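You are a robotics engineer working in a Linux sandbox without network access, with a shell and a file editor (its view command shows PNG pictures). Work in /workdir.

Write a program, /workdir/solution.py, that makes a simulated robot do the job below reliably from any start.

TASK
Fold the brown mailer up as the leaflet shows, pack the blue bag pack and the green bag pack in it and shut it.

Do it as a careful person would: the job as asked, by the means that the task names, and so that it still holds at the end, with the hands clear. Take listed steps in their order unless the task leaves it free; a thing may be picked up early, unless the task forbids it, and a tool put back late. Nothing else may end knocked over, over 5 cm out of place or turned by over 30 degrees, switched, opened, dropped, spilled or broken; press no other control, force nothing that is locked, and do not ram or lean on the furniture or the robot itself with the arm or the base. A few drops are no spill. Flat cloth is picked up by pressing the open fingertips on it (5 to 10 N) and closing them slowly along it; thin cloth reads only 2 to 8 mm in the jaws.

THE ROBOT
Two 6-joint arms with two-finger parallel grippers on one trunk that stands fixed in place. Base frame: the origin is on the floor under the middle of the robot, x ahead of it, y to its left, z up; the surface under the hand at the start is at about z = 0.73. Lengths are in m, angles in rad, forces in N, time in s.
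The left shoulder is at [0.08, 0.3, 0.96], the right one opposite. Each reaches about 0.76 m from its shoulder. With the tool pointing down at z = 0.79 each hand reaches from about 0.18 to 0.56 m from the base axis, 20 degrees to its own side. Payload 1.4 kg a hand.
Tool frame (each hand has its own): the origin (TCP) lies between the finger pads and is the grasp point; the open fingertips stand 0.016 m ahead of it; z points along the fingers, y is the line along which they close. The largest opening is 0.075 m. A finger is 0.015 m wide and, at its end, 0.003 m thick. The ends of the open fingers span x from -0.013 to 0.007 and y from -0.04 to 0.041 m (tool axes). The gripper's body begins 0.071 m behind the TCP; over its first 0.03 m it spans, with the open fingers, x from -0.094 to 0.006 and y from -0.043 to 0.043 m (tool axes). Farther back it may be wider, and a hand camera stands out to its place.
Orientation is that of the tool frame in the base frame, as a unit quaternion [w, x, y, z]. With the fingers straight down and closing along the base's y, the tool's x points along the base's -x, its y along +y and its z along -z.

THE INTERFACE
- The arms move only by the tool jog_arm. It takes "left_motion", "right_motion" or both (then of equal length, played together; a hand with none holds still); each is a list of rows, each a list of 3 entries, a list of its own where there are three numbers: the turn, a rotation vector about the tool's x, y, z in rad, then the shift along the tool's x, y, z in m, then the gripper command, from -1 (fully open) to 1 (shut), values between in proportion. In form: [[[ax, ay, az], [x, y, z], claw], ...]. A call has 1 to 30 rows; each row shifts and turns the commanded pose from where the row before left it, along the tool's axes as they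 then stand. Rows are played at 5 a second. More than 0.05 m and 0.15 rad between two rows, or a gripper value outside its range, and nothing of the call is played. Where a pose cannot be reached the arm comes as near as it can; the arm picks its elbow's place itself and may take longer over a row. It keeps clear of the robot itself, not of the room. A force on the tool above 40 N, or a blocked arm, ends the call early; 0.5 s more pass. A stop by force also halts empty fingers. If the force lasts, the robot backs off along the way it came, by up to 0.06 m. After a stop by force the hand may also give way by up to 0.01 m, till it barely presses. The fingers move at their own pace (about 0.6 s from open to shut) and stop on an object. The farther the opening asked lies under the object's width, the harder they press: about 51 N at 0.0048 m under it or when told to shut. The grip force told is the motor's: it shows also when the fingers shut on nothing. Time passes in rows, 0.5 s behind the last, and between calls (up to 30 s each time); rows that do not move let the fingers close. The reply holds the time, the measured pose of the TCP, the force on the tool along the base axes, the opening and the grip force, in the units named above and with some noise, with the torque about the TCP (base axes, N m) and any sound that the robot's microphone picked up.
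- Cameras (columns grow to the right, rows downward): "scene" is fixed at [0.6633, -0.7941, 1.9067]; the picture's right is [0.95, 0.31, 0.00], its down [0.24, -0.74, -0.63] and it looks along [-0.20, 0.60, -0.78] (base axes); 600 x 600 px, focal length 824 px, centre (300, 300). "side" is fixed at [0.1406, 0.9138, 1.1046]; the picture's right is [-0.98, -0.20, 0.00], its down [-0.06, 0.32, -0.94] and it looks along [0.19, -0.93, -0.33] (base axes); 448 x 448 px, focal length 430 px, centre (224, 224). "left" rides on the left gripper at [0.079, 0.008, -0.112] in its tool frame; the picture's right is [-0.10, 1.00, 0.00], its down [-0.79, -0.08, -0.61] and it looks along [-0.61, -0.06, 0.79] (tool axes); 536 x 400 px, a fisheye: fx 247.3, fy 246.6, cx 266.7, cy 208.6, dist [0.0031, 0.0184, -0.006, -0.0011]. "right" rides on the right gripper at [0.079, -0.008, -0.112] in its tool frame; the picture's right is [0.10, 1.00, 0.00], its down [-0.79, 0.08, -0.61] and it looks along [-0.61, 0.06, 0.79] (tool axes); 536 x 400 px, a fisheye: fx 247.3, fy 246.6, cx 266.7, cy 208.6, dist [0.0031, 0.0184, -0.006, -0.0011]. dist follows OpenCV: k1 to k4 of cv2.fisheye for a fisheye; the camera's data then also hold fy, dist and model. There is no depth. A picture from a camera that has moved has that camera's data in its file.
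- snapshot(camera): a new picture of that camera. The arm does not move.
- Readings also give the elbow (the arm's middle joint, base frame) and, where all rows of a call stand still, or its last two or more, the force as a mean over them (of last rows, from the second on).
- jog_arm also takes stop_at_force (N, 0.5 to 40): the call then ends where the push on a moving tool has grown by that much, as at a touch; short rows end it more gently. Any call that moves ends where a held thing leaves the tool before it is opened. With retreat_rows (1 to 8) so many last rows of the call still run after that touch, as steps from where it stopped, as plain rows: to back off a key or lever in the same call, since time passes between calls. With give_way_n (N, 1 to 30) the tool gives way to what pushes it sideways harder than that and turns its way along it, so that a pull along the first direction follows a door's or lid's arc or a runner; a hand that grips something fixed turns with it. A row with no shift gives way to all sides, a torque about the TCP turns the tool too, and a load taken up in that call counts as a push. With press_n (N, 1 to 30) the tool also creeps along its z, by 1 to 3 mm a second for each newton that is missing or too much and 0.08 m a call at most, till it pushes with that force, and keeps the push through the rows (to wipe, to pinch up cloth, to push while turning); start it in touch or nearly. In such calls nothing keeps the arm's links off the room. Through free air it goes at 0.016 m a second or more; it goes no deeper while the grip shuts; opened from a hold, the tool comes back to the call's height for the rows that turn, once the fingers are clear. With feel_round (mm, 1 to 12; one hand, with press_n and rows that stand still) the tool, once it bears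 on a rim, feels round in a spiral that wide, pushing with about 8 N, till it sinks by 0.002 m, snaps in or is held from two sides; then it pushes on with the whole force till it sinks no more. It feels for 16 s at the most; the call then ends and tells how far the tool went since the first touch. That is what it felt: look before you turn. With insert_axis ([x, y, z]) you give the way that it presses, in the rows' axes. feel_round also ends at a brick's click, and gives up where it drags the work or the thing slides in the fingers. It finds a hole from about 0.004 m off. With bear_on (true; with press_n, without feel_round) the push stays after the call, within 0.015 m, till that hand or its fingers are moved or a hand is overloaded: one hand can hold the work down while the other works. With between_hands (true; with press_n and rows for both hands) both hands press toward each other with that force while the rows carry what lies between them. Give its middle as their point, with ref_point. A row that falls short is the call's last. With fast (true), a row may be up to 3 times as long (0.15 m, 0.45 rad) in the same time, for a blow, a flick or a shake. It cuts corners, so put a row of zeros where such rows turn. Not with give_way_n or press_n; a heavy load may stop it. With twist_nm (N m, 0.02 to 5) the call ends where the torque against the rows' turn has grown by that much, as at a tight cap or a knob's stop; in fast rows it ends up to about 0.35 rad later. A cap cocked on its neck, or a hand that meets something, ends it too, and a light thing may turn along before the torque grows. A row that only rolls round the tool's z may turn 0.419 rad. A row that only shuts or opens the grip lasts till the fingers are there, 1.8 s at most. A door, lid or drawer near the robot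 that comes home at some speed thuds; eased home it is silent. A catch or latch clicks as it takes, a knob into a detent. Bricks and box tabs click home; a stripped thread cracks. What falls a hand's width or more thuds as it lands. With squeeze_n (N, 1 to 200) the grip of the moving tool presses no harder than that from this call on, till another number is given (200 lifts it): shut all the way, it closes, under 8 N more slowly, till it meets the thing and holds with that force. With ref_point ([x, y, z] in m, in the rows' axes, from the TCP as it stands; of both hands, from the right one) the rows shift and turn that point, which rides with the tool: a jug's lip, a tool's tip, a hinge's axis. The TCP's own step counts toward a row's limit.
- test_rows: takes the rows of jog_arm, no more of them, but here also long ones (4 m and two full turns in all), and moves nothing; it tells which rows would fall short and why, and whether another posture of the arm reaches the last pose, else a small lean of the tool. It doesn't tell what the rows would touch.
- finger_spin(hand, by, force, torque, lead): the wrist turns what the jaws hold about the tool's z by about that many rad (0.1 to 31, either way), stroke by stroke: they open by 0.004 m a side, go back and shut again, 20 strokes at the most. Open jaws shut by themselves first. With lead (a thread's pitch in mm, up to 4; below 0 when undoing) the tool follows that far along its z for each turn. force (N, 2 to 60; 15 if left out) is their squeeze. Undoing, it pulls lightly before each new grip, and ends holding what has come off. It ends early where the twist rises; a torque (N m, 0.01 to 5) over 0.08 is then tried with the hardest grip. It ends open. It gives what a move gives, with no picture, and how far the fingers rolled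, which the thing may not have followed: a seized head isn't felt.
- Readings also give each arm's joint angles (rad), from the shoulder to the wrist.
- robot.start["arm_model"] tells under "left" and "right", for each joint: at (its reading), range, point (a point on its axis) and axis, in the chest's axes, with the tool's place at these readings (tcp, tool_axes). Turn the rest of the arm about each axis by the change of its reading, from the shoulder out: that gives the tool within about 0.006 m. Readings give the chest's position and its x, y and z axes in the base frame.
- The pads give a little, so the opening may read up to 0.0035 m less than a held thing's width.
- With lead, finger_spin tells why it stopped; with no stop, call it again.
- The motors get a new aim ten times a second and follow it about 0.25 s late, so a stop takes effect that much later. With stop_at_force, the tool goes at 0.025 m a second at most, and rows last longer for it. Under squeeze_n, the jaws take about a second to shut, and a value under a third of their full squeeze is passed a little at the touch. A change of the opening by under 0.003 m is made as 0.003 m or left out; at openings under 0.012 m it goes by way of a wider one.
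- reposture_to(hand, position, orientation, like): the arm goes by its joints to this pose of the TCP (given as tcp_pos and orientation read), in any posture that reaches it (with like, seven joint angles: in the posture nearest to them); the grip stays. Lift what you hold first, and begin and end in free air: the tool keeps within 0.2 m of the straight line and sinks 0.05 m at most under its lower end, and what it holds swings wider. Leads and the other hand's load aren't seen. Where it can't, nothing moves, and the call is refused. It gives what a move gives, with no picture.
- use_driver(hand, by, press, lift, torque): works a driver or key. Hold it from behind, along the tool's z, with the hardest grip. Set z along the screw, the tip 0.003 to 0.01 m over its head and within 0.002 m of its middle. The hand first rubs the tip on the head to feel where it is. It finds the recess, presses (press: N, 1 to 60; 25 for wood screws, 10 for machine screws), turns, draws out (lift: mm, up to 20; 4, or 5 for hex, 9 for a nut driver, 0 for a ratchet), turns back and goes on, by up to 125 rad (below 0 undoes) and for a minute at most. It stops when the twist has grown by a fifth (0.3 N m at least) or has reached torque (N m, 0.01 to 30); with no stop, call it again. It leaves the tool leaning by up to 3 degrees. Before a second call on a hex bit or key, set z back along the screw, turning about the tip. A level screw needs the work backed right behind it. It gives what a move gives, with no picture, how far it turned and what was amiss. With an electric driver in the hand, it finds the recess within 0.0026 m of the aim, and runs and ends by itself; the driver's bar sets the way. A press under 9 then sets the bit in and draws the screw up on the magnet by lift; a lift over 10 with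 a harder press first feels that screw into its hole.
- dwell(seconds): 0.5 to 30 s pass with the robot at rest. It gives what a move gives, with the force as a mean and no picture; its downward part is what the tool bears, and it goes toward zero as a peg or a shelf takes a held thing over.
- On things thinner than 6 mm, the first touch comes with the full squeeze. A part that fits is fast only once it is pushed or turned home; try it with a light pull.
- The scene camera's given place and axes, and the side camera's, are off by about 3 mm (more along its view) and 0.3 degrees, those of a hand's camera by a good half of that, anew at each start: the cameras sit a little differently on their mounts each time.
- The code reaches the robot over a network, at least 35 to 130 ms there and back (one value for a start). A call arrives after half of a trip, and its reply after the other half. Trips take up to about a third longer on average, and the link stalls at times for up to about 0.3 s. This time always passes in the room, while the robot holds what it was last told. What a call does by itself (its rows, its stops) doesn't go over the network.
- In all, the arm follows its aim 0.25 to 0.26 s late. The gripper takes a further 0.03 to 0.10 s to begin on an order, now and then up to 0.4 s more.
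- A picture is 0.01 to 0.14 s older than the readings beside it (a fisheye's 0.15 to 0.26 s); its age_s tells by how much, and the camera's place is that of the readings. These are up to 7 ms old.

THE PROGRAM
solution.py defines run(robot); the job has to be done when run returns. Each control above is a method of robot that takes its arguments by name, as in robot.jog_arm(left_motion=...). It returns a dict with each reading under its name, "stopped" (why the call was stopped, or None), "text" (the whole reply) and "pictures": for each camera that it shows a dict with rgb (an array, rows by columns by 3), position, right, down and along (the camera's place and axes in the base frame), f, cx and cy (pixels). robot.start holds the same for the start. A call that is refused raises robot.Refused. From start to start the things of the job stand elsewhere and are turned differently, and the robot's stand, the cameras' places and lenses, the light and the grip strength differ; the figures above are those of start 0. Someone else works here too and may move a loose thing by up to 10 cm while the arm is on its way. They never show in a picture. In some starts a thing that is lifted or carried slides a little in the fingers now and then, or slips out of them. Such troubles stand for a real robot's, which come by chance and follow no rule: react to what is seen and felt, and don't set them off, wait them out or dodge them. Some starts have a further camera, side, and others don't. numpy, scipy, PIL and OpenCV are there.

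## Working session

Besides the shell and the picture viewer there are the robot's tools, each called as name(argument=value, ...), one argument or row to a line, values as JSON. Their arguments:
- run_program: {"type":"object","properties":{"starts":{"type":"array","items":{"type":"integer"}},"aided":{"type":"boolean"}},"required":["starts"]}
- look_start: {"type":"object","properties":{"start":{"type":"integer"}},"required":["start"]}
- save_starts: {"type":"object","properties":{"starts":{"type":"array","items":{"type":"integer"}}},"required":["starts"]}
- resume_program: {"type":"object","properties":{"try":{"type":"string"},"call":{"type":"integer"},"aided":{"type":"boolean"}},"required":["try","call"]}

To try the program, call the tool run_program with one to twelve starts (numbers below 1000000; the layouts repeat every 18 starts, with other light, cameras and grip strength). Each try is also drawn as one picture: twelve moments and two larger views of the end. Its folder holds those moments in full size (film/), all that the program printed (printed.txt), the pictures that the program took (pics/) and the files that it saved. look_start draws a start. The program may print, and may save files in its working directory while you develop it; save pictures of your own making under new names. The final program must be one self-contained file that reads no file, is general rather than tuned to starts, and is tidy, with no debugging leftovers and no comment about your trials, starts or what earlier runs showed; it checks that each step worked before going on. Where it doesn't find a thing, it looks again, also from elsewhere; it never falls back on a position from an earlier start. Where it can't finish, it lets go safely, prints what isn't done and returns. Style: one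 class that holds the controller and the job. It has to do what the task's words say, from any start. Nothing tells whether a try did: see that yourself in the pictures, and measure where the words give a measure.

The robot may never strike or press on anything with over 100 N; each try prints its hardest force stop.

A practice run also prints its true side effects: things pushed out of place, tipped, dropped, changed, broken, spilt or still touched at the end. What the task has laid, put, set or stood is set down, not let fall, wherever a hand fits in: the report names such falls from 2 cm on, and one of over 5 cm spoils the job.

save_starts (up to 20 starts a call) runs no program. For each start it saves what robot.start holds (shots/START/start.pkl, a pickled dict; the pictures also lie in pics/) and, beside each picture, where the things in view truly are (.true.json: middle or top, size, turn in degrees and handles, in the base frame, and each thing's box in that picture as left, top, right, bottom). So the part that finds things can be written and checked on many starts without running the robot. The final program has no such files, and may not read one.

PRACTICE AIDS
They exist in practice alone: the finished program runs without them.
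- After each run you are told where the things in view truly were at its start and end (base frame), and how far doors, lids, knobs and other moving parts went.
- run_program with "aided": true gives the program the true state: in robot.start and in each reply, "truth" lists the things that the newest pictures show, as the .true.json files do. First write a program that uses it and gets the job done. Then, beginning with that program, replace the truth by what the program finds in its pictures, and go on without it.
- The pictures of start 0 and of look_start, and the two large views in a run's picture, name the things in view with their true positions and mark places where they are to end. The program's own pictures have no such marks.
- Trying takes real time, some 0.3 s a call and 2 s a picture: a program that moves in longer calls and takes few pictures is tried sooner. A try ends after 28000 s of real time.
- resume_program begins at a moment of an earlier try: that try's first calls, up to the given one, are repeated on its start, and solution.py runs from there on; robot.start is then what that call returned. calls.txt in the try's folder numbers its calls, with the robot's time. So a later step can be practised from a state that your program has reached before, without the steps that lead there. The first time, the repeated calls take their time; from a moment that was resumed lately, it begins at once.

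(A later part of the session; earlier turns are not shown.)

```bash
cd /workdir && cat src/0_head.py src/1_arm.py
```

```text
"""Fold the brown mailer, pack the two bag packs in it and shut it.

The job is described in millimetres and degrees in the mailer's own frame: the origin lies
on the table under the middle of the base, X points to the lid, Y to the left of it, Z up.
The arms are described in metres and radians in the robot's base frame.
"""
import re
from contextlib import suppress
from types import SimpleNamespace

import cv2
import numpy as np

LEFT, RIGHT = 1, -1
NAME = {LEFT: 'left', RIGHT: 'right'}
DEG = np.pi / 180
TABLE = 0.730
DOWN = np.diag([-1.0, 1.0, -1.0])

# Arm: the six moving joints, their stiffness, and the lag that friction and sag give them.
JOINTS = [0, 1, 3, 4, 5, 6]
STIFFNESS = np.array([80, 80, 80, 10, 10, 10.0])
FRICTION = np.array([0.43, 1.5, 1.0, 0.7, 0.72, 0.85]) * DEG
SAG = np.array([0, -0.3, 0, 0, 0, 0]) * DEG
MID_POSTURE = np.array([0.5, 0.8, 1.3, 0.7, 1.6, 0])

# Errors of an arm, as expected value and spread: joint offsets (6), shift and tilt of the
# shoulder (3 + 3), shift and tilt of the camera (3 + 3), backlash (6), joint scale (6).
ERROR_MEAN = np.r_[np.array([0, 1.1, 0, 0, 0, 0]) * DEG, -0.003, 0, 0, 0, -DEG, 0, np.zeros(6),
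                   np.array([0.2, 0.1, 0.1, 0.2, 0.2, 0.15]) * DEG, 0, 0.005, 0.001, -0.004, -0.004, -0.002]
ERROR_SPREAD = np.r_[np.array([0.6, 0.6, 0.7, 3.5, 1.2, 3]) * DEG, 0.02, 0.008, 0.005, np.array([0.3, 0.3, 0.5]) * DEG,
                     0.0014, 0.0014, 0.0025, [0.25 * DEG] * 3, [0.06 * DEG] * 3, [0.12 * DEG] * 3, [0.003] * 6]


def rot(vector):
    return cv2.Rodrigues(np.array(vector, float))[0]


def rotvec(R):
    v = np.array([R[2, 1] - R[1, 2], R[0, 2] - R[2, 0], R[1, 0] - R[0, 1]]) / 2
    sine, cosine = np.linalg.norm(v), (np.trace(R) - 1) / 2
    if sine < 1e-6:
        return v if cosine > 0 else cv2.Rodrigues(R)[0].ravel()
    return v * np.arctan2(sine, cosine) / sine


def quaternion_matrix(q):
    q = np.array(q, float) / np.linalg.norm(q)
    K = np.cross(np.eye(3), q[1:])
    return np.eye(3) + 2 * q[0] * K + 2 * K @ K


def matrix_quaternion(R):
    half = rotvec(R) / 2
    angle = np.linalg.norm(half)
    return [float(np.cos(angle)), *(half * np.sinc(angle / np.pi)).tolist()]


def spin(degrees):
    return rot([0, 0, degrees * DEG])


def wrap(degrees):
    return (degrees + 180) % 360 - 180


def attitude(heel, roll=0, pitch=0):
    """A hand that points down, its heel toward the given azimuth, then rolled and pitched."""
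    return spin(heel) @ rot([roll * DEG, 0, 0]) @ rot([0, pitch * DEG, 0]) @ DOWN


def fingertip(side=0, width=0):
    """The end of one finger (side +-1) or the point between both, in the tool's frame."""
    return np.array([0.5, side * (width / 2 + 1), 16.0])


def panel_table():
    """name: (parent, point on the crease, axis of the fold, outline when flat)."""
    table = {
        'base': (None, None, None, [(-54, -93), (54, -93), (54, 93), (-54, 93)]),
        'front': ('base', (-54, 0), (0, 1), [(-113, -90), (-54, -90), (-54, 90), (-113, 90)]),
        'back': ('base', (54, 0), (0, -1), [(54, -90), (113, -90), (113, 90), (54, 90)]),
        'lid': ('back', (113, 0), (0, -1), [(113, -82), (217.4, -82), (217.4, 82), (113, 82)]),
        'tuck': ('lid', (217.4, 0), (0, -1), [(217.4, -78), (253, -78), (265, -73), (269.5, -62),
                                              (269.5, 62), (265, 73), (253, 78), (217.4, 78)])}
    ear = [(57, 90), (111, 90), (110, 116), (95, 140), (60, 140), (57.5, 137)]
    wing = [(113.5, 82), (210.5, 82), (192, 132.5), (158, 132.5), (142, 122), (129, 110), (120, 98)]
    for side in (LEFT, RIGHT):
        for name, parent, crease, outline in (
                ('front ear', 'front', 90, [(-x, y) for x, y in ear[::-1]]),
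                ('back ear', 'back', 90, ear),
                ('outer', 'base', 93, [(-55.5, 93), (55.5, 93), (55.5, 152.5), (-55.5, 152.5)]),
                ('top', ('outer', side), 152.5, [(-51.5, 152.5), (51.5, 152.5), (51.5, 159), (-51.5, 159)]),
                ('inner', ('top', side), 159, [(-51.5, 159), (51.5, 159), (49, 217), (-49, 217)]),
                ('wing', 'lid', 82, wing)):
            table[name, side] = (parent, (0, side * crease), (side, 0),
                                 [(x, side * y) for x, y in outline[::side]])
    return table


def rim_points(outline, height=0, inset=0):
    """Points every few mm along an outline, and its direction at each but the corners."""
    points, directions = [], []
    corners = np.c_[outline, np.full(len(outline), height)]
    for a, b in zip(corners, np.roll(corners, -1, 0)):
        count, along = int(np.linalg.norm(b - a) / 6) + 1, (b - a) / np.linalg.norm(b - a)
        points += [a + (b - a) * i / count + inset * np.cross([0, 0, 1], along) for i in range(count)]
        directions += [along * (i > 0) for i in range(count)]
    return np.array(points), np.array(directions)


def side_folds(side, state):
    return {(part, side): angle for part, angle in zip(('outer', 'top', 'inner'), state)}


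def panel_poses(angles):
    """Turn and shift that take each panel from the flat blank to its folded place."""
    poses = {'base': (np.eye(3), np.array([0, 0, 1.5]))}
    for name, (parent, crease, axis, _) in list(PANELS.items())[1:]:
        (R, t), fold, crease = poses[parent], rot(np.r_[axis, 0] * angles[name] * DEG), np.r_[crease, 0]
        poses[name] = R @ fold, R @ (crease - fold @ crease) + t
    return poses


def flat_shape(points, margin=0):
    """Which points (X, Y) lie on the flat blank, grown by a margin."""
    image = np.zeros((700, 700), np.uint8)
    for *_, outline in PANELS.values():
        cv2.fillPoly(image, [np.round(np.add(outline, 350)).astype(np.int32)], 1)
    image = cv2.morphologyEx(image, cv2.MORPH_CLOSE, np.ones((5, 5)))
    depth = cv2.distanceTransform(image, cv2.DIST_L2, 5) - cv2.distanceTransform(1 - image, cv2.DIST_L2, 5)
    index = np.clip(np.round(points[..., :2] + 350), 0, 699).astype(int)
    return depth[index[..., 1], index[..., 0]] > -margin


def project(view, points):
    """Pixels of points given in mm in the base frame, with z counted from the table."""
    x, y, z = np.moveaxis((points - view.origin) @ view.axes, -1, 0)
    lens = view.lens
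    if lens.get('model') == 'fisheye':
        radius = np.hypot(x, y) + 1e-9
        angle = np.minimum(np.arctan2(radius, z), 1.6)
        scale = angle * np.polyval([*lens['dist'][::-1], 1], angle ** 2) / radius
    else:
        scale = 1 / np.maximum(z, 1)
    return np.stack([lens['cx'] + lens['f'] * x * scale, lens['cy'] + lens.get('fy', lens['f']) * y * scale], -1)


def pixel_rays(view, step):
    """The direction, near enough, in which every few pixels look."""
    lens = view.lens
    v, u = np.mgrid[step // 2:view.light.shape[0]:step, step // 2:view.light.shape[1]:step]
    x, y = (u - lens['cx']) / lens['f'], (v - lens['cy']) / lens['f']
    radius = np.hypot(x, y) + 1e-9
    angle = radius if lens.get('model') == 'fisheye' else np.arctan(radius)
    return np.stack([x / radius * np.sin(angle), y / radius * np.sin(angle), np.cos(angle)], -1) @ view.axes.T


def sample(image, pixels):
    """The image at pixels (rows x columns x 2), NaN outside it."""
    return cv2.remap(image, pixels.astype(np.float32), None, cv2.INTER_LINEAR, borderValue=(np.nan,) * 4)


def silhouette(view, rims):
    """The pixels that the panels with these rims cover."""
    cover = np.zeros(view.light.shape, np.float32)
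    ends = np.cumsum([len(points) for faces in RIMS.values() for points, _ in faces])
    for polygon in np.split(project(view, rims), ends[:-1]):
        cv2.fillPoly(cover, [np.clip(polygon * 8, -1e5, 1e5).astype(np.int32)], 1, shift=3)
    return cover


def plan_grid(step, near, far, left, height=0):
    x, y = np.meshgrid(np.arange(near, far, step), np.arange(-left, left + 1, step), indexing='ij')
    return np.stack([x, y, np.full(x.shape, height)], -1).astype(float)


def jacobian(function, x, steps):
    """The value, and its change for one step of each variable."""
    value = function(x)
    return value, np.array([(function(x + step * 0.01) - value) * 100 for step in np.diag(steps)]).T


PANELS = panel_table()
RIMS = {name: [rim_points(panel[3], face) for face in (-1.5, 1.5)] for name, panel in PANELS.items()}
PACK_TINT = {'blue': np.array([-0.5, 0, 0.5]), 'green': np.array([-1, 2, -1]) / 3}
SEATED = (90, 80, 99)
SIDE_STATES = [SEATED, (0, 0, 0), (15, 2, 2), (30, 5, 5), (50, 10, 8), (51, 35, 30), (51, 43, 55), (52, 45, 70)]
LEAN = 2.2
ATTEMPTS = 5
BLANK_MIDDLE = np.array([55.0, 0, 0])
SURVEY_TURNS = [(0, 0, -10), (-65, -30, -10), (75, 30, -10), (75, -30, 0), (30, 0, -40), (-50, 40, -30), (-85, 0, -30)]


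class Trouble(Exception):
    """A step did not go as planned."""


class MailerJob:
    def __init__(self, robot):
        self.robot = robot
        self.reading = robot.start
        self.links, self.command, self.width, self.target, self.aim = {}, {}, {}, {}, {}
        self.heading, self.load, self.error, self.sightings = {}, {}, {}, {}
        for hand, name in NAME.items():
            self.links[hand] = self.measure_links(robot.start['arm_model'][name])
            self.error[hand] = ERROR_MEAN.copy()
            self.sightings[hand] = []
            self.width[hand] = 75.0
            self.rest_here(hand)
        self.clicks, self.packs, self.adrift = 0, {}, set()
        self.place, self.held_place = np.zeros(3), np.zeros(3)
        self.angle, self.loose = dict.fromkeys(PANELS, 0.0), ()
        self.mirror, self.holder, self.attempt = 1, None, 0
        self.depth = self.limit = None

    # ------------------------------------------------------------------ kinematics

    def measure_links(self, model):
        chest = np.array([0, 0, 0.96])
        axes = np.array(model['axis'])[JOINTS]
        u, _, v = np.linalg.svd(np.array(model['tool_axes']).T)
        links = dict(at=np.array(model['at'])[JOINTS], range=np.array(model['range'])[JOINTS],
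                     points=np.array(model['point'])[JOINTS] + chest,
                     axes=axes / np.linalg.norm(axes, axis=1)[:, None],
                     tcp=np.array(model['tcp']) + chest, tool=u @ v)
        posture = np.array([0, 0.5, 1.5, 1.0, np.pi / 2, 0])
        p, R, points, axes = self.chain(links, posture)
        along = np.linalg.lstsq(np.c_[axes[4], -axes[5]], points[5] - points[4], rcond=None)[0][0]
        wrist = points[4] + axes[4] * along
        plane = np.r_[points[1:4], [wrist]] @ [1, 0, 1j] - points[0, 0]
        links.update(posture=posture, wrist=R.T @ (wrist - p), shoulder=plane[0], bones=np.diff(plane),
                     pitch=np.arctan2(R[0, 2], -R[2, 2]),
                     signs=np.sign([axes[0, 2], *-axes[1:4, 1], axes[4, 0], -axes[5, 2]]))
        return links

    @staticmethod
    def chain(links, q):
        """The tool's nominal pose, and a point on each joint's axis with its direction."""
        R, t, points, axes = np.eye(3), np.zeros(3), [], []
        for point, axis, turn in zip(links['points'], links['axes'], q - links['at']):
            points.append(R @ point + t)
            axes.append(R @ axis)
            step = rot(axis * turn)
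            R, t = R @ step, t + R @ (point - step @ point)
        return R @ links['tcp'] + t, R @ links['tool'], np.array(points), np.array(axes)

    @staticmethod
    def unchain(links, p, R):
        """Joint angles for a nominal pose, elbow up; too far a pose overstretches the elbow."""
        wrist = p + R @ links['wrist']
        out = wrist[:2] - links['points'][0, :2]
        azimuth = np.arctan2(out[1], out[0])
        M = rot([0, 0, -azimuth]) @ R
        roll, pitch = np.arcsin(np.clip(M[1, 2], -1, 1)), np.arctan2(M[0, 2], -M[2, 2])
        twist = attitude(0, roll / DEG).T @ rot([0, pitch, 0]) @ M
        pitch -= links['pitch']
        upper, fore, offset = links['bones']
        span = complex(np.hypot(*out), wrist[2]) - links['shoulder'] - offset * np.exp(1j * pitch)
        a, b = abs(upper), abs(fore)
        cosine = max((abs(span) ** 2 - a * a - b * b) / (2 * a * b), -1)
        elbow = np.arccos(cosine) if cosine < 1 else -np.sqrt(2 * cosine - 2)
        lift = np.angle(span) + np.arctan2(b * np.sin(elbow), a + b * np.cos(elbow))
        first, second = lift - np.angle(upper), lift - elbow - np.angle(fore)
        turns = [azimuth, first, second - first, pitch - second, roll, np.arctan2(twist[1, 0], twist[0, 0])]
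        return links['posture'] + links['signs'] * turns

    def true_pose(self, hand, angles, error=None):
        e = self.error[hand] if error is None else error
        links = self.links[hand]
        p, R = self.chain(links, angles + e[:6] + e[24:] * (angles - MID_POSTURE))[:2]
        tilt, root = rot(e[9:12]), links['points'][0]
        return tilt @ (p - root) + root + e[6:9], tilt @ R

    def angles_for(self, hand, p, R):
        e, links = self.error[hand], self.links[hand]
        tilt, root = rot(e[9:12]), links['points'][0]
        q = self.unchain(links, tilt.T @ (p - root - e[6:9]) + root, tilt.T @ R)
        return (q - e[:6] + e[24:] * MID_POSTURE) / (1 + e[24:])

    def slack(self, hand, angles):
        """How far the nearest joint is from its end stop."""
        low, high = self.links[hand]['range'].T
        return min((angles - low).min(), (high - angles).min())

    def balls(self, hand, angles, width):
        """Spheres (x, y, z above the table, radius; mm) that cover the hand and the arm."""
        p, R, points, _ = self.chain(self.links[hand], angles)
        finger = np.array([(0, 1, 12, 6), (-5, 2, 3, 11), (-10, 3, -8, 16), (-18, 5, -22, 23),
                           (-45, 7, -35, 21), (-15, 9, -47, 22), (-78, 9, -46, 21)]) + [0, width / 2, 0, 0]
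        half = np.vstack([finger, [(-18, 22, -72, 26), (-70, 22, -72, 26)]])
        tool = np.vstack([half, half * [1, -1, 1, 1], [(-44, 0, z, 31) for z in (-110, -145, -180)],
                          [(20, 0, -120, 10), (50, 0, -120, 10), (83, 8 * hand, -119, 18)]])
        wrist = R @ [-44, 0, -167]
        shoulder, elbow, pitch, roll = (points[1:5] - p) * 1000
        motor = (roll - wrist) / np.linalg.norm(roll - wrist)
        limbs = [(wrist + 35 * motor, wrist + 72 * motor, 2, 38), (pitch, wrist + 45 * motor, 2, 40),
                 (elbow, pitch, 7, 38), (shoulder, elbow, 7, 42)]
        balls = np.vstack([np.c_[tool[:, :3] @ R.T, tool[:, 3]]] +
                          [np.c_[np.linspace(a, b, count), [radius] * count] for a, b, count, radius in limbs])
        p_true, R_true = self.true_pose(hand, angles)
        balls[:, :3] = balls[:, :3] @ R @ R_true.T + (p_true - [0, 0, TABLE]) * 1000
        return balls

    def posture(self, hand, leg):
        return self.angles_for(hand, leg['p'] - leg['R'] @ leg['by'], leg['R'])

    def ease(self, hand, leg):
        """How comfortably the arm reaches a leg's end, clear of its stand: above 0.2 is good."""
        angles = self.posture(hand, leg)
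        x, y, z, radius = self.balls(hand, angles, leg['width'] or 0)[:-7].T
        stand = np.linalg.norm(np.clip([x - 166, np.abs(y) - 430, np.abs(z - 90) - 35], 0, None), axis=0) - radius
        return min(self.slack(hand, angles), angles[2] - 0.25, stand.min() / 100)

    def read_joints(self, hand):
        return np.array(self.reading[NAME[hand] + '_joint angles'])[JOINTS]

    def read_pose(self, hand):
        return (np.array(self.reading[NAME[hand] + '_tcp_pos']),
                quaternion_matrix(self.reading[NAME[hand] + '_orientation']))

    def read_width(self, hand):
        return self.reading[NAME[hand] + '_grip_width'] * 1000

    def sensed_pose(self, hand, q=None, lag=None, error=None):
        """Where the tool truly is, from the motors' angles and the way they are pulled."""
        if q is None:
            q = self.read_joints(hand)
            lag = self.target[hand] - q
        e = self.error[hand] if error is None else error
        return self.true_pose(hand, q - e[18:24] * np.tanh(lag / (0.6 * FRICTION)), e)

    # ---------------------------------------------------------------------- motion

    def rest_here(self, hand):
        """The robot has taken the measured pose as its command."""
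        self.command[hand] = self.read_pose(hand)
        self.target[hand] = self.read_joints(hand)
        self.aim[hand] = self.read_joints(hand)
        self.heading[hand] = np.zeros(6)
        self.load[hand] = np.zeros(6)

    def frame(self, place=None, mirror=None):
        """Axes and origin of the mailer's frame; mirrored work has its Y reversed."""
        x, y, turn = self.place if place is None else place
        return spin(turn) * [1, mirror or self.mirror, 1], np.array([x / 1000, y / 1000, TABLE])

    def leg(self, point, turn, width=None, by=fingertip(), push=(0, 0, 0), at=None,
            pace=20, rows=None, place=None, mirror=None):
        """One straight move of the tool point `by` to `point`, pushing with `push` through `at`."""
        axes, origin = self.frame(place, mirror)
        flip = np.array([1, mirror or self.mirror, 1])
        R = axes @ (attitude(*turn) if len(np.shape(turn)) == 1 else turn) * flip
        by = by * flip / 1000
        p = axes @ point / 1000 + origin
        force = axes @ push
        lever = R @ by + (0 if at is None else axes @ np.subtract(at, point) / 1000)
        return dict(p=p, R=R, width=width, by=by, load=np.r_[force, np.cross(lever, force)],
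                    pace=pace / 1000, rows=rows)

    def route(self, hand, legs):
        """Joint angles, opening and load for each row along the legs."""
        angles, width, load = self.aim[hand], self.width[hand], self.load[hand]
        steps = []
        for leg in legs:
            p0, R0 = self.true_pose(hand, angles)
            by, turn = leg['by'], rotvec(R0.T @ leg['R'])
            shift = leg['p'] - p0 - R0 @ by
            width = width if leg['width'] is None else leg['width']
            first, last = angles, self.posture(hand, leg)
            rows = leg['rows'] or int(max(np.linalg.norm(shift) / leg['pace'],
                                          np.abs(last - first).max() / (5 * leg['pace']))) + 1
            for t in np.arange(1, rows + 1) / rows:
                if leg.get('swing'):
                    angles = first + (last - first) * t
                else:
                    R = R0 @ rot(turn * t)
                    angles = self.angles_for(hand, p0 + R0 @ by + shift * t - R @ by, R)
                steps.append((angles, width, load + (leg['load'] - load) * t))
            load = leg['load']
        return steps

    def go(self, legs, rest=0, **options):
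        """Play the legs of one hand or both, and then some rows at rest."""
        routes = {hand: self.route(hand, way if isinstance(way, list) else [way]) for hand, way in legs.items()}
        if any(self.slack(hand, step[0]) < -0.05 for hand in routes for step in routes[hand]):
            self.out_of_reach(routes)
        steps = [{hand: route[min(i, len(route) - 1)] for hand, route in routes.items()}
                 for i in range(max(map(len, routes.values())) + rest)]
        while steps:
            steps = self.play(steps, options)

    def play(self, steps, options):
        """Send as many steps as fit into one call, and return those that are left."""
        rows, step_of_row = {hand: [] for hand in steps[0]}, []
        idle = {hand: (self.aim[hand], self.width[hand], self.load[hand]) for hand in NAME}
        for index, step in enumerate(steps):
            poses = {hand: self.lead(hand, *step[hand]) for hand in step}
            parts = 1 + int(max(max(np.linalg.norm(p - self.command[hand][0]) / 0.048,
                                    np.linalg.norm(rotvec(self.command[hand][1].T @ R)) / 0.145)
                                for hand, (p, R) in poses.items()))
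            if len(step_of_row) + parts > 30:
                break
            step_of_row += [index] * parts
            for left in range(parts, 0, -1):
                for hand, (p, R) in poses.items():
                    p0, R0 = self.command[hand]
                    shift, turn = (p - p0) / left, rotvec(R0.T @ R) / left
                    rows[hand].append([turn.tolist(), (R0.T @ shift).tolist(), 1 - self.width[hand] / 37.5])
                    self.command[hand] = (p0 + shift, R0 @ rot(turn))
        stop = self.send(rows, options)
        if not stop:
            return steps[step_of_row[-1] + 1:]
        brushed = re.search(r'row (\d+) \((\w+) hand\): the held thing left', stop)
        if brushed:
            index = step_of_row[min(int(brushed[1]), len(step_of_row)) - 1]
            rest = [{**idle, **step} for step in steps[index:]]
            if rest[0][LEFT if brushed[2] == 'left' else RIGHT][1] > 0:
                return rest
        raise Trouble(stop.split(';')[0])

    def out_of_reach(self, routes):
        raise Trouble('a pose is out of reach')

    def lead(self, hand, angles, width, load):
        """The pose to command so that the arm comes to `angles` and bears `load` there."""
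        links = self.links[hand]
        self.heading[hand] = np.clip(self.heading[hand] + (angles - self.aim[hand]) / (0.15 * DEG), -1, 1)
        p, _, points, axes = self.chain(links, angles)
        torque = np.cross(axes, p - points) @ load[:3] + axes @ load[3:]
        target = angles + self.heading[hand] * (FRICTION + self.error[hand][18:24]) + SAG + torque / STIFFNESS
        self.target[hand] = np.clip(target, links['range'][:, 0] + 0.01, links['range'][:, 1] - 0.01)
        self.aim[hand], self.width[hand], self.load[hand] = angles, float(width), load
        return self.chain(links, self.target[hand])[:2]

    def send(self, rows, options):
        """Make the call, and tell why it ended early, if it did."""
        self.take(self.robot.jog_arm(**{NAME[hand] + '_motion': rows[hand] for hand in rows}, **options))
        stop = self.reading['stopped'] or next((key for key in self.reading if 'out of reach' in key), None)
        if stop:
            for hand in NAME:
                self.rest_here(hand)
            self.adrift = set(NAME)
        return stop

    def take(self, reply):
        self.reading = reply
        self.clicks += str(reply.get('heard')).count('click')

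    def wait(self, seconds):
        self.take(self.robot.dwell(seconds=seconds))

    def where(self, hand):
        """The fingertips' place in the base frame, in mm with z counted from the table, and the hand's axes."""
        p, R = self.sensed_pose(hand)
        return (p - [0, 0, TABLE]) * 1000 + R @ fingertip(), R

    def gap(self, hand, leg):
        """The step in mm from the hand to the end of a leg."""
        p, R = self.sensed_pose(hand)
        return (leg['p'] - p - R @ leg['by']) * 1000

    def distance(self, hand, leg):
        return np.linalg.norm(self.gap(hand, leg))

    def shortfall(self, hand, leg):
        """The part of that step which lies along the leg's push."""
        return self.gap(hand, leg) @ leg['load'][:3] / np.linalg.norm(leg['load'][:3])

    def insist(self, hand, leg_for, force):
        """Raise a push till the hand gets near the end of its leg, and return that push."""
        for force in force + np.array([0, 1.2, 2.4, 3.6]):
            self.go({hand: leg_for(force)}, rest=1)
            self.trace(f'insist {force:.1f} {self.shortfall(hand, leg_for(force)):.1f}', hand)
            if self.shortfall(hand, leg_for(force)) < 6:
                break
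        return force

    def spot(self, point, turn, width=None, **more):
        """A leg to a place given in the base frame, in mm, with z counted from the table."""
        return self.leg(point, turn, width, place=(0, 0, 0), mirror=1, **more)

    def free(self, point, turn, width=None, **more):
        """Such a leg through free air, made joint by joint."""
        return dict(self.spot(point, turn, width, pace=35, **more), swing=True)

    def aside(self, hand, ahead=310):
        """The leg to where a hand is out of the way and its camera sees the mailer."""
        return self.free((ahead, hand * 380, 180), (0, -hand * 25, 0))

    def park(self, *hands, ahead=310):
        """Move hands aside; one whose command is in doubt after a stop gets a known one there."""
        self.go({hand: self.aside(hand, ahead) for hand in hands}, rest=3)
        for hand in self.adrift.intersection(hands):
            p, R = self.command[hand]
            with suppress(self.robot.Refused):
                self.take(self.robot.reposture_to(hand=NAME[hand], position=p.tolist(), orientation=matrix_quaternion(R),
                                                  like=self.reading[NAME[hand] + '_joint angles']))
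                self.adrift.remove(hand)

    def withdraw(self):
        """Ease off, set down a pack that is held, let go, and draw both hands back and aside."""
        hands, self.holder = sorted(NAME, key=lambda hand: hand == self.holder), None
        for hand in hands:
            tip, R = self.where(hand)
            with suppress(Trouble):
                self.go({hand: self.spot(tip, R, rows=4)})
                if self.width[hand] == 0 and self.read_width(hand) > 40:
                    self.go({hand: self.spot((*tip[:2], 5), R, pace=7)}, stop_at_force=12)
        for hand in hands:
            tip, R = self.where(hand)
            back = tip - 70 * R[:, 2] * (tip[2] < 160 or tip[1] * hand < 200)
            height = max(back[2], 150)
            legs = [self.spot(tip, R, min(self.read_width(hand) + 22, 75), rows=4), self.spot(0.7 * tip + 0.3 * back, R, pace=7),
                    self.spot(back, R, 75, pace=7), self.spot((*back[:2], height), R)]
            if back[1] * hand < 150 and self.angle['back'] > 60:
                legs += [self.spot((275, back[1], height + 20), (-hand * 65, 0, -10)), self.spot((275, hand * 150, 180), (-hand * 40,))]
            for leg in legs + [self.aside(hand)]:
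                with suppress(Trouble):
                    self.go({hand: leg}, squeeze_n=200)
```

```bash
cd /workdir && cat src/2_sight.py src/3_survey.py
```

```text
    # ----------------------------------------------------------------------- sight

    def picture(self, camera):
        """A picture with its camera's pose, its colours as shares of brightness, and what blocks it."""
        lens = self.robot.snapshot(camera=camera)['pictures'][camera]
        rgb = cv2.GaussianBlur(lens['rgb'].astype(np.float32), (0, 0), 0.7)
        total = rgb.sum(2) + 40
        view = SimpleNamespace(lens=lens, light=total / 3, tint=rgb / total[..., None],
                               warmth=(rgb[..., 0] - rgb[..., 2]) / total,
                               origin=(np.array(lens['position']) - [0, 0, TABLE]) * 1000,
                               axes=np.array([lens['right'], lens['down'], lens['along']]).T)
        for hand, name in NAME.items():
            if name == camera:
                p, R = self.read_pose(hand)
                q = self.read_joints(hand)
                view.arm = hand, q, self.target[hand] - q, R.T @ (lens['position'] - p), R.T @ view.axes
                view.origin, view.axes = self.camera_pose(*view.arm)
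        rays = pixel_rays(view, 4)
        ground = view.origin - rays * view.origin[2] / np.minimum(rays[..., 2:], -0.01)
        bench = (np.abs(ground[..., :2] - [450, 0]) < [250, 480]).all(-1)
        clear, bench = (cv2.resize(np.float32(mask), rgb.shape[1::-1]) > 0.6
                        for mask in (~self.blocked(view.origin, rays), bench))
        view.clear = np.float32(clear & (view.light > 30))
        table = np.percentile(np.r_[view.warmth[bench & clear], 0], 25)
        view.card = np.float32(np.clip((view.warmth - table - 0.075) / 0.025, -1, 1) * view.clear)
        view.proof = np.minimum(view.card, bench)
        return view

    def camera_pose(self, hand, q, lag, offset, axes, error=None):
        e = self.error[hand] if error is None else error
        p, R = self.sensed_pose(hand, q, lag, e)
        return (p + R @ (offset + axes @ e[12:15]) - [0, 0, TABLE]) * 1000, R @ axes @ rot(e[15:18])

    def blocked(self, origin, rays):
        """Which rays from a camera meet the arms or the robot's stand."""
        balls = np.vstack([self.balls(hand, self.read_joints(hand), self.read_width(hand)) for hand in NAME]) - [*origin, 0]
        balls.reshape(2, -1, 4)[:, -14:, 3] += 20
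        x, y, z, radius = balls[np.linalg.norm(balls[:, :3], axis=1) > balls[:, 3] + 5].T
        along = np.clip(rays @ [x, y, z], 0, None)
        hidden = (x ** 2 + y ** 2 + z ** 2 - along ** 2 < (radius + 3) ** 2).any(-1)
        for height in (50, 90, 130):
            level = origin + rays * min(height - origin[2], 0) / np.minimum(rays[..., 2:], -0.01)
            hidden |= (level[..., 0] < 175) & (np.abs(level[..., 1]) < 440)
        return hidden

    @staticmethod
    def plan_view(view, grid, image):
        """An image's values at the points of a grid, less their median; NaN where they are hidden."""
        pixels = project(view, grid)
        values, hidden = sample(image, pixels), ~(sample(view.clear, pixels) > 0.5)
        values[hidden] = np.nan
        return values if hidden.all() else values - np.nanmedian(values, axis=(0, 1))

    @staticmethod
    def card_map(views, grid):
        """Summed over the views: +1 where a point shows brown card, -1 where it does not, 0 where it is hidden."""
        return sum(np.nan_to_num(sample(view.card, project(view, grid))) for view in views)

    @staticmethod
    def rims(place, angles):
        """Points along the edges of both faces of every panel, in the base frame, and the edges' directions."""
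        turn, parts = spin(place[2]), []
        for name, (R, t) in panel_poses(angles).items():
            parts += [((points @ R.T + t) @ turn.T + [*place[:2], 0], along @ (turn @ R).T) for points, along in RIMS[name]]
        return [np.vstack(part) for part in zip(*parts)]

    def find_edges(self, view, place, angles, reach):
        """Where the outline that the mailer should show against the table is really seen."""
        points, along = self.rims(place, angles)
        cover, pixels = silhouette(view, points), project(view, points)
        scale = view.lens['f'] / np.linalg.norm(view.origin - points, axis=1, keepdims=True)
        along = project(view, points + along) - pixels
        length = np.linalg.norm(along, axis=1, keepdims=True)
        index = np.tile(np.flatnonzero(length > 0.35 * scale), 2)
        normal = along[index, ::-1] / length[index] * np.repeat([(1, -1), (-1, 1)], len(index) // 2, axis=0)
        beyond = pixels[index, None] + (normal * np.maximum(3 * scale[index], 2))[:, None] * np.array([[1], [1.6], [2.2]])
        bare = ((sample(cover, beyond) < 0.5) & (sample(view.clear, beyond) > 0.5)).all(1)
        index, normal = index[bare], normal[bare]
        apart = (pixels[index] - pixels[index, None]) @ [1, 1j] / (normal @ [1, 1j] * scale[index, 0])[:, None]
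        outdone = (np.abs(apart.imag) < 3.5) & (apart.real > 0.1) & (apart.real < 10) & (normal @ normal.T > 0.7)
        index, normal = index[~outdone.any(1)], normal[~outdone.any(1)]
        if not len(index):
            return index, normal, normal, np.zeros(0, bool)
        grain, steps = np.maximum(1.2 * scale[index], 1), np.arange(-reach - 1.5, reach + 1.6, 0.5)
        lines = pixels[index, None] + (normal * grain)[:, None] * steps[:, None]
        warmth, light = sample(view.warmth, lines), sample(view.light, lines)
        drop = np.nan_to_num(warmth[:, :-4] - warmth[:, 4:]) * (light[:, 4:] > 35)
        peak = drop[:, 1:-1].argmax(1) + 1
        before, top, after = (drop[np.arange(len(peak)), peak + i] for i in (-1, 0, 1))
        offset = steps[peak + 2] + np.clip((before - after) / np.minimum(before - 2 * top + after, -1e-6) / 4, -0.5, 0.5)
        return index, pixels[index] + normal * grain * offset[:, None], normal / grain, top > 0.03

    def fit_outline(self, scene, spread, reaches):
        """Fit the variables of `scene`, which gives views, place and angles, to the edges seen.

        Returns the variables, the share of the outline that agrees, and its length in points."""
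        x = np.zeros(len(spread))
        for reach in reaches:
            views, place, angles = scene(x)
            edges = [self.find_edges(view, place, angles, reach) for view in views]
            strong = np.concatenate([edge[3] for edge in edges])

            def misses(x):
                views, place, angles = scene(x)
                points = self.rims(place, angles)[0]
                return np.concatenate([((project(view, points[index]) - seen) * normal).sum(1)
                                       for view, (index, seen, normal, _) in zip(views, edges)])

            miss, slope = jacobian(misses, x, spread)
            prior, step = 1 + reach ** 2 / 10, np.zeros(len(x))
            for _ in range(4):
                weighted = slope.T * strong / (1 + ((miss + slope @ step) / max(0.6, reach / 5)) ** 2)
                step = -np.linalg.solve(weighted @ slope + prior * np.eye(len(x)), weighted @ miss + prior * x / spread)
            x = x + step * spread
        agree = strong & (np.abs(misses(x)) < 1.5)
        return x, agree.sum() / max(len(agree), 1), len(agree)

    def fit_place(self, views, place, angles, reaches, loose=()):
        """Refine the mailer's place, and the angles of the `loose` panels."""
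        def scene(x):
            return views, place + x[:3], {**angles, **{name: angles[name] + change for name, change in zip(loose, x[3:])}}

        x, share, count = self.fit_outline(scene, np.array([10, 10, 4] + [5] * len(loose), float), reaches)
        return (*scene(x)[1:], share, count)

    @staticmethod
    def search(grid, layers, turns):
        """Best place and turn for square patterns on their maps, and its share of the top score."""
        size = len(layers[0][1])
        best = (-np.inf,)
        for turn in turns:
            matrix = cv2.getRotationMatrix2D((size // 2, size // 2), float(turn), 1)
            scores = sum(cv2.matchTemplate(np.float32(image), cv2.warpAffine(np.float32(pattern), matrix, (size, size)),
                                           cv2.TM_CCORR) for image, pattern in layers)
            _, score, _, (column, row) = cv2.minMaxLoc(scores)
            best = max(best, (score, *grid[row + size // 2, column + size // 2, :2], turn))
        return np.array(best[1:], float), best[0] / sum(np.abs(pattern).sum() for _, pattern in layers)

    def search_flat(self, views):
        """The place at which the flat blank best covers the card seen in the views."""
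        grid, patch = plan_grid(6, -150, 1050, 600), plan_grid(6, -300, 301, 300)
        card = self.card_map(views, grid)
        return self.search(grid, [(card, flat_shape(patch) * 2.0 - flat_shape(patch, 30))], range(-180, 180, 4))[0]

    def search_near(self, views):
        """The place, within a push of the known one, at which the mailer best lies on the card seen."""
        points = np.vstack([(rim_points(PANELS[name][3], inset=5)[0] @ R.T + t)[::4]
                            for name, (R, t) in panel_poses(self.angle).items()])
        shifts = plan_grid(8, -144, 145, 144).reshape(-1, 1, 3) + [*self.place[:2], 0]
        best = (-np.inf,)
        for turn in self.place[2] + np.arange(-60, 61, 5):
            cards = [self.card_map([view], shifts + points @ spin(turn).T) for view in views]
            scores = sum(np.minimum(card, 3 * card).sum(1) for card in cards)
            best = max(best, (scores.max(), *shifts[scores.argmax(), 0, :2], turn))
        return np.array(best[1:])

    def search_fold(self, views, place, angles, name, most):
        """The folds at which a panel best explains the card seen; where several do, the nearest to the known ones.

        Only against the table does a brown pixel prove card: the room behind it may be brown too."""
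        def score(folds):
            rims = self.rims(place, {**angles, **folds})[0]
            area = sum((silhouette(view, rims) * view.proof).sum() *
                       (np.linalg.norm(view.origin - rims[0]) / view.lens['f']) ** 2 for view in views)
            return area - 12 * min(abs(folds[name] - angles[name]), 27)

        if name[0] == 'outer':
            return max((side_folds(name[1], state) for state in SIDE_STATES), key=score)
        return max(({name: angle} for angle in (angles[name], *range(0, most + 4, 8))), key=score)

    def search_pack(self, name, view, near=None, top=17, half=27.5):
        """A pack's place and how well it matches: a coloured band between two white ends."""
        if near is None:
            step, grid, turns = 4, plan_grid(4, 80, 850, 680, top - 4), range(0, 180, 6)
        else:
            step, turns = 1.5, near[2] + np.arange(-20, 21, 2)
            grid = plan_grid(step, -130, 130, 130, top) + [*near[:2], 0]
        strength = self.plan_view(view, grid, view.tint) @ PACK_TINT[name]
        least = max(0.035, 0.55 * np.percentile(np.nan_to_num(strength), 98))
        colour = np.nan_to_num(np.clip((strength - least) / 0.015, -1, 1))
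        white = np.nan_to_num(np.clip(self.plan_view(view, grid, np.log(view.light)) / 0.3, -1, 1))
        x, y, _ = np.abs(np.moveaxis(plan_grid(step, -72, 73, 72), -1, 0))
        band, ring, ends = (x < 38) & (y < half), (x < 46) & (y < half + 7.5), (x > 40) & (x < 56) & (y < half - 1.5)
        return self.search(grid, [(colour, band * 2.0 - ring), (white, ends * 0.7)], turns)

    def fit_camera(self, view, reaches):
        """The view as it must have been taken for the mailer to lie at its known place."""
        def scene(x):
            turn, moved = rot(x[3:] * DEG), SimpleNamespace(**vars(view))
            moved.origin, moved.axes = view.origin + x[:3], turn @ view.axes
            return [moved], self.place, self.angle

        x, share, count = self.fit_outline(scene, np.array([15, 15, 10, 4, 4, 4.0]), reaches)
        return scene(x)[0][0], share, count

    def look(self, unknown=()):
        """Measure where the mailer is and how its loose panels stand.

        `unknown` names further panels, each with the fold up to which it may have come."""
        loose = list(dict.fromkeys([*unknown, *self.loose]))

        def fits(place):
            angles = dict(self.angle)
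            rough = self.fit_place(views, place, angles, (14, 10, 7))[0]
            for name in unknown:
                angles.update(self.search_fold(views, rough, angles, name, unknown[name]))
            starts = [{**angles, name: angles[name] + change} for name in loose[:2] for change in (-7, 7)]
            return [self.fit_place(views, place, start, (14, 10, 7, 5, 3, 2, 2), loose) for start in [angles] + starts]

        hands = [hand for hand in NAME if hand != self.holder]
        for ahead in (310, 400, 250):
            self.park(*hands, ahead=ahead)
            views = [self.picture(camera) for camera in ['scene'] + [NAME[hand] for hand in hands]]
            found = fits(self.place)
            if max(fit[2] for fit in found) < 0.75:
                found += fits(self.search_near(views))
            best = max(fit[2] for fit in found)
            place, angles, share, count = next(fit for fit in found if fit[2] > best - 0.03)
            self.report('look', place, angles, share, count, unknown)
            if share > 0.42 and count > 60:
                self.place, self.angle = place, angles
                return
        raise Trouble('the mailer is not seen')

    # ---------------------------------------------------------------------- survey

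    def find_room(self, views):
        """How far ahead the leaflet stands, from the brown drawings on it; sets the working depth."""
        grid = plan_grid(4, self.place[0], 1000, 400)
        on_blank = flat_shape((grid - [*self.place[:2], 0]) @ spin(self.place[2]), 25)
        brown = cv2.erode(np.uint8(self.card_map(views, grid) > 0.5), np.ones((3, 3))) & ~on_blank
        rows = np.flatnonzero(np.cumsum(brown.sum(1)) > 12)
        self.limit = grid[rows[0], 0, 0] - 20 if len(rows) else self.blank_middle()[0] + 260
        self.depth = float(np.interp(self.limit, (640, 690, 800, 840), (400, 435, 435, 465)))

    def blank_middle(self):
        return self.place[:2] + spin(self.place[2])[:2] @ BLANK_MIDDLE

    def find_blank(self):
        """Set the flat blank's place from new pictures; if it is hidden, move the arms and look again."""
        for y in (400, 520, 250, 400):
            views = [self.picture('scene')]
            place, _, share, count = self.fit_place(views, self.search_flat(views), self.angle, (8, 5, 3, 2, 2))
            self.report('blank', place, share, count)
            if share > 0.6 and count > 100:
                self.place = place
                return views
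            self.go({hand: self.free((300, hand * y, 230), (0,)) for hand in NAME}, rest=2)
        raise Trouble('the flat mailer is not found')

    def calibrate(self, hand, turns):
        """Learn an arm's errors from pictures of the blank, taken with the hand in several attitudes."""
        x, y = self.blank_middle()
        x, y = np.clip(x - 20, 340, self.limit - 190), y + hand * 30
        azimuth = np.arctan2(y - hand * 300, x - 80) / DEG

        def pose(heel, roll, pitch):
            legs = [self.free(np.array([x, y, 100]) - back * spin(azimuth)[:, 0],
                              (azimuth + hand * heel * share, hand * roll * share, pitch), 75)
                    for share in (1, 0.8, 0.6, 0.4) for back in (0, 40, 80, 120, 160)]
            return next((leg for leg in legs if self.ease(hand, leg) > 0.15), legs[-1])

        self.sightings[hand] = []
        for turn in turns + [None]:
            self.go({hand: pose(*turn) if turn else self.aside(hand)}, rest=4)
            view = self.picture(NAME[hand])
            seen, share, count = self.fit_camera(view, (24, 17, 12, 8, 5, 3, 2, 2)[2 * (len(self.sightings[hand]) > 1):])
            self.report('camera', seen.origin - view.origin, rotvec(seen.axes @ view.axes.T) / DEG, share, count)
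            if share > 0.6 and count > 60:
                self.sightings[hand].append((view.arm, seen.origin, seen.axes))
                self.refit_arm(hand)
        return len(self.sightings[hand]) > 0.75 * len(turns)

    def refit_arm(self, hand):
        """Fit the arm's errors to its sightings; straight ahead of its shoulder it reads nearly true."""
        ahead = np.array([0.4, hand * 0.3, 0.85])
        q = self.unchain(self.links[hand], ahead, DOWN)

        def misses(error):
            parts = [(error - ERROR_MEAN) / ERROR_SPREAD, (self.true_pose(hand, q, error)[0] - ahead) / 0.004]
            for arm, origin, axes in self.sightings[hand]:
                p, R = self.camera_pose(*arm, error)
                parts += [(p - origin) / 0.7, rotvec(R @ axes.T) / (0.2 * DEG)]
            return np.concatenate(parts)

        for _ in range(2):
            miss, slope = jacobian(misses, self.error[hand], ERROR_SPREAD)
            self.error[hand] = self.error[hand] - ERROR_SPREAD * np.linalg.lstsq(slope, miss, rcond=None)[0]

    def calibrate_arms(self, turns):
        """Calibrate both arms against the scene camera; repeat it if the blank was moved meanwhile."""
        for _ in range(3):
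            before = self.place
            good = [self.calibrate(hand, turns) for hand in NAME]
            self.find_blank()
            if all(good) and np.abs(self.place - before).max() < 2:
                return
        raise Trouble('the hand cameras do not agree with the scene camera')

    def survey(self):
        self.park(LEFT, RIGHT)
        self.find_room(self.find_blank())
        self.calibrate_arms(SURVEY_TURNS[:3])

    def drag_blank(self, goal):
        """Press the blank with both hands and slide it toward `goal`."""
        grid = plan_grid(10, -110, 270, 210).reshape(-1, 3)
        grid = grid[flat_shape(grid, -22)]
        places = np.linspace(self.place, goal, 13)
        halfway = grid @ spin(places[6, 2]).T + [*places[6, :2], 0]
        middle = halfway.mean(0)
        hover, stroke = {}, {}
        for hand in NAME:
            point = grid[np.argmin(np.hypot(1.5 * (halfway[:, 0] - self.depth - 10), halfway[:, 1] - middle[1] - hand * 170))]
            path = [spin(place[2]) @ point + [*place[:2], 3] for place in places]
            turn, press = (-hand * 65, 0, -25), np.array([0, 0, -8.0])
            hover[hand] = self.free(path[0] + [0, 0, 40], turn, 0)
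            stroke[hand] = ([self.spot(path[0], turn, rows=5), self.spot(path[0], turn, push=press, rows=3)] +
                            [self.spot(b, turn, push=press + 4.5 * (b - a) / (np.linalg.norm(b - a) + 0.3), rows=1)
                             for a, b in zip(path, path[1:])] +
                            [self.spot(path[-1], turn, push=press, rows=2), self.spot(path[-1], turn, rows=2),
                             self.spot(path[-1] + [0, 0, 40], turn, rows=3), self.aside(hand)])
        self.go(hover)
        self.go(stroke)

    def align_blank(self):
        """Bring the blank before the robot, its lid ahead and to one side."""
        self.park(LEFT, RIGHT)
        self.find_blank()
        side = LEFT if wrap(self.place[2]) > 0 else RIGHT
        goal = np.array([self.depth, -side * 40, side * 62])
        outline = self.rims(np.zeros(3), self.angle)[0]
        for _ in range(16):
            turn = wrap(goal[2] - self.place[2])
            if abs(turn) < 5 and np.abs(goal - self.place)[:2].max() < 18:
                self.mirror = side
                return
            heading = self.place[2] + np.clip(turn, -35, 35)
            shift = goal[:2] + spin(goal[2])[:2] @ BLANK_MIDDLE - self.blank_middle()
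            x, y = self.blank_middle() + np.clip(shift, -70, 70) - spin(heading)[:2] @ BLANK_MIDDLE
            x = min(x, max(self.limit, self.depth + 225) - (outline @ spin(heading)[0]).max())
            self.drag_blank((x, y, heading))
            self.find_blank()
        raise Trouble('the mailer cannot be brought before the robot')

    # ----------------------------------------------------------------------- packs

    def find_pack(self, name, hand):
        """Search the table for a pack, first on one hand's side, and return its place."""
        views, height = [], 200 + self.angle['back'] / 2
        for side, x, y in ((hand, 420, 350), (hand, 290, 400), (hand, 450, 170), (-hand, 420, 350), (-hand, 290, 400)):
            self.go({side: self.free((x, side * y, height), (0, 0, -8), 75), -side: self.aside(-side)}, rest=3)
            for camera in (NAME[side], 'scene'):
                views.append(self.picture(camera))
                place, score = self.search_pack(name, views[-1])
                self.report('pack', name, place, score)
                if score > 0.62:
                    return place
        place, score = max((self.search_pack(name, view, top=45, half=12) for view in views), key=lambda found: found[1])
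        self.report('edge', name, place, score)
        if score > 0.5:
            self.topple_pack(place)
        raise Trouble(f'the {name} pack is not found lying flat')

    def topple_pack(self, place):
        """Lay a pack that stands on its edge flat again, toward the middle of the table."""
        hand, top, across = LEFT if place[1] > 0 else RIGHT, np.r_[place[:2], 40], spin(place[2])[:, 1]
        across *= np.sign(across[:2] @ ((self.depth, hand * 300) - place[:2]))
        turn = self.pack_grasp(hand, place)[1]
        self.go({hand: self.free(top - 40 * across + [0, 0, 50], turn, 0), -hand: self.aside(-hand)})
        self.go({hand: [self.spot(top - 40 * across, turn), self.spot(top + 25 * across, turn, pace=6),
                        self.spot(top + 25 * across + [0, 0, 50], turn)]})

    def pack_grasp(self, hand, place):
        """How easily the jaws lie across a pack, and the best attitude for it."""
        return max((min(0.25, *(self.ease(hand, self.spot((*place[:2], z), (heel, 0, pitch), 75)) for z in (4, 70))) -
                    abs(pitch + 20) / 300, (wrap(heel), 0, pitch))
                   for heel in (place[2], place[2] + 180) for pitch in (-30, -20, -5, 10))

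    def grip_pack(self, name, hand, place):
        """Come down on a pack, looking at it on the way, and close the jaws on it.

        Returns the grip's place and attitude, and how far toward the hand's heel the pack's middle lies."""
        def sight(height, **more):
            point = np.r_[place[:2], height]
            self.go({hand: dict(self.spot(point, turn, 75), **more)}, rest=4)
            seen, score = self.search_pack(name, self.picture(NAME[hand]), place)
            self.report('near', name, seen, score)
            return seen, score, point - self.where(hand)[0]

        for _ in range(6):
            ease, turn = self.pack_grasp(hand, place)
            if ease < 0.08:
                self.shove_pack(hand, place)
                place = self.find_pack(name, hand)
                continue
            seen, score, _ = sight(70, swing=True, pace=0.035)
            if score < 0.58 or np.hypot(*(seen - place)[:2]) > 20:
                place = seen if score >= 0.58 else self.find_pack(name, hand)
                continue
            place, turn = seen, (turn[0] + wrap(2 * (seen[2] - turn[0])) / 2, *turn[1:])
            seen, score, miss = sight(32, pace=0.01)
            point = np.r_[place[:2] + np.clip(miss[:2], -12, 12), 0]
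            if score > 0.4 and np.hypot(*(seen - place)[:2]) < 12:
                self.go({hand: self.spot(point + [0, 0, 5], turn, pace=6)}, rest=2)
                self.trace('astride', hand)
                if self.where(hand)[0][2] < 12:
                    self.go({hand: self.spot(point + [0, 0, 5], turn, 0, rows=7)}, squeeze_n=10)
                    self.trace('gripped', hand)
                    if 50 < self.read_width(hand) < 60:
                        return point, turn, (seen - self.where(hand)[0])[:2] @ spin(turn[0])[:2, 0]
            self.go({hand: [self.spot(*self.where(hand), 75, rows=4), self.spot(point + [0, 0, 70], turn)]}, squeeze_n=200)
        raise Trouble(f'the {name} pack cannot be gripped')

    def shove_pack(self, hand, place):
        """Slide a pack that lies too near or too far for a grip toward an easy place, with the fingertips on it."""
        top, way = np.r_[place[:2], 17], np.r_[(400, hand * 330) - place[:2], 0]
        way /= np.linalg.norm(way)
        heel = np.arctan2(place[1] - hand * 300, place[0] - 80) / DEG
        turn = max(((heel + swerve, 0, pitch) for swerve in (0, -70, 70) for pitch in (-40, -10, 15)),
                   key=lambda turn: min(self.ease(hand, self.spot(top + [0, 0, z], turn, 0)) for z in (0, 40)))
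        self.go({hand: self.free(top + [0, 0, 40], turn, 0)})
        self.go({hand: [self.spot(top, turn, pace=7), self.spot(top, turn, push=(0, 0, -5), rows=3),
                        self.spot(top + 70 * way, turn, push=2 * way - [0, 0, 5], pace=10),
                        self.spot(top + 70 * way + [0, 0, 60], turn)]})

    def move_pack_aside(self, name, hand):
        """Lay a pack well to the side, where the folding does not reach it and a hand takes it easily."""
        place = self.find_pack(name, hand)
        hand = LEFT if place[1] > 0 else RIGHT
        goal = np.array([self.depth - 25, hand * 470, 0])
        if any(np.hypot(*(goal - other)[:2]) < 130 for other in self.packs.values()):
            goal += [120, -hand * 40, 0]
        for _ in range(4):
            if abs(place[1]) > 400 and place[0] < goal[0] + 60 and self.pack_grasp(hand, place)[0] > 0.2:
                self.packs[name] = place
                return
            point, turn, _ = self.grip_pack(name, hand, place)
            final = (0, 0, turn[2])
            self.go({hand: [self.spot(point + [0, 0, 15], turn), self.spot(goal + [0, 0, 15], final),
                            self.spot(goal + [0, 0, 4], final, pace=7)]}, rest=1)
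            self.trace('aside', hand)
            self.go({hand: [self.spot(goal + [0, 0, 4], final, 75, rows=4), self.spot(goal + [0, 0, 70], final)]},
                    rest=3, squeeze_n=200)
            place, score = self.search_pack(name, self.picture(NAME[hand]), goal * [1, 1, 0])
            self.report('laid', name, place, score)
            if score < 0.58:
                place = self.find_pack(name, hand)
        raise Trouble(f'the {name} pack cannot be moved aside')
```

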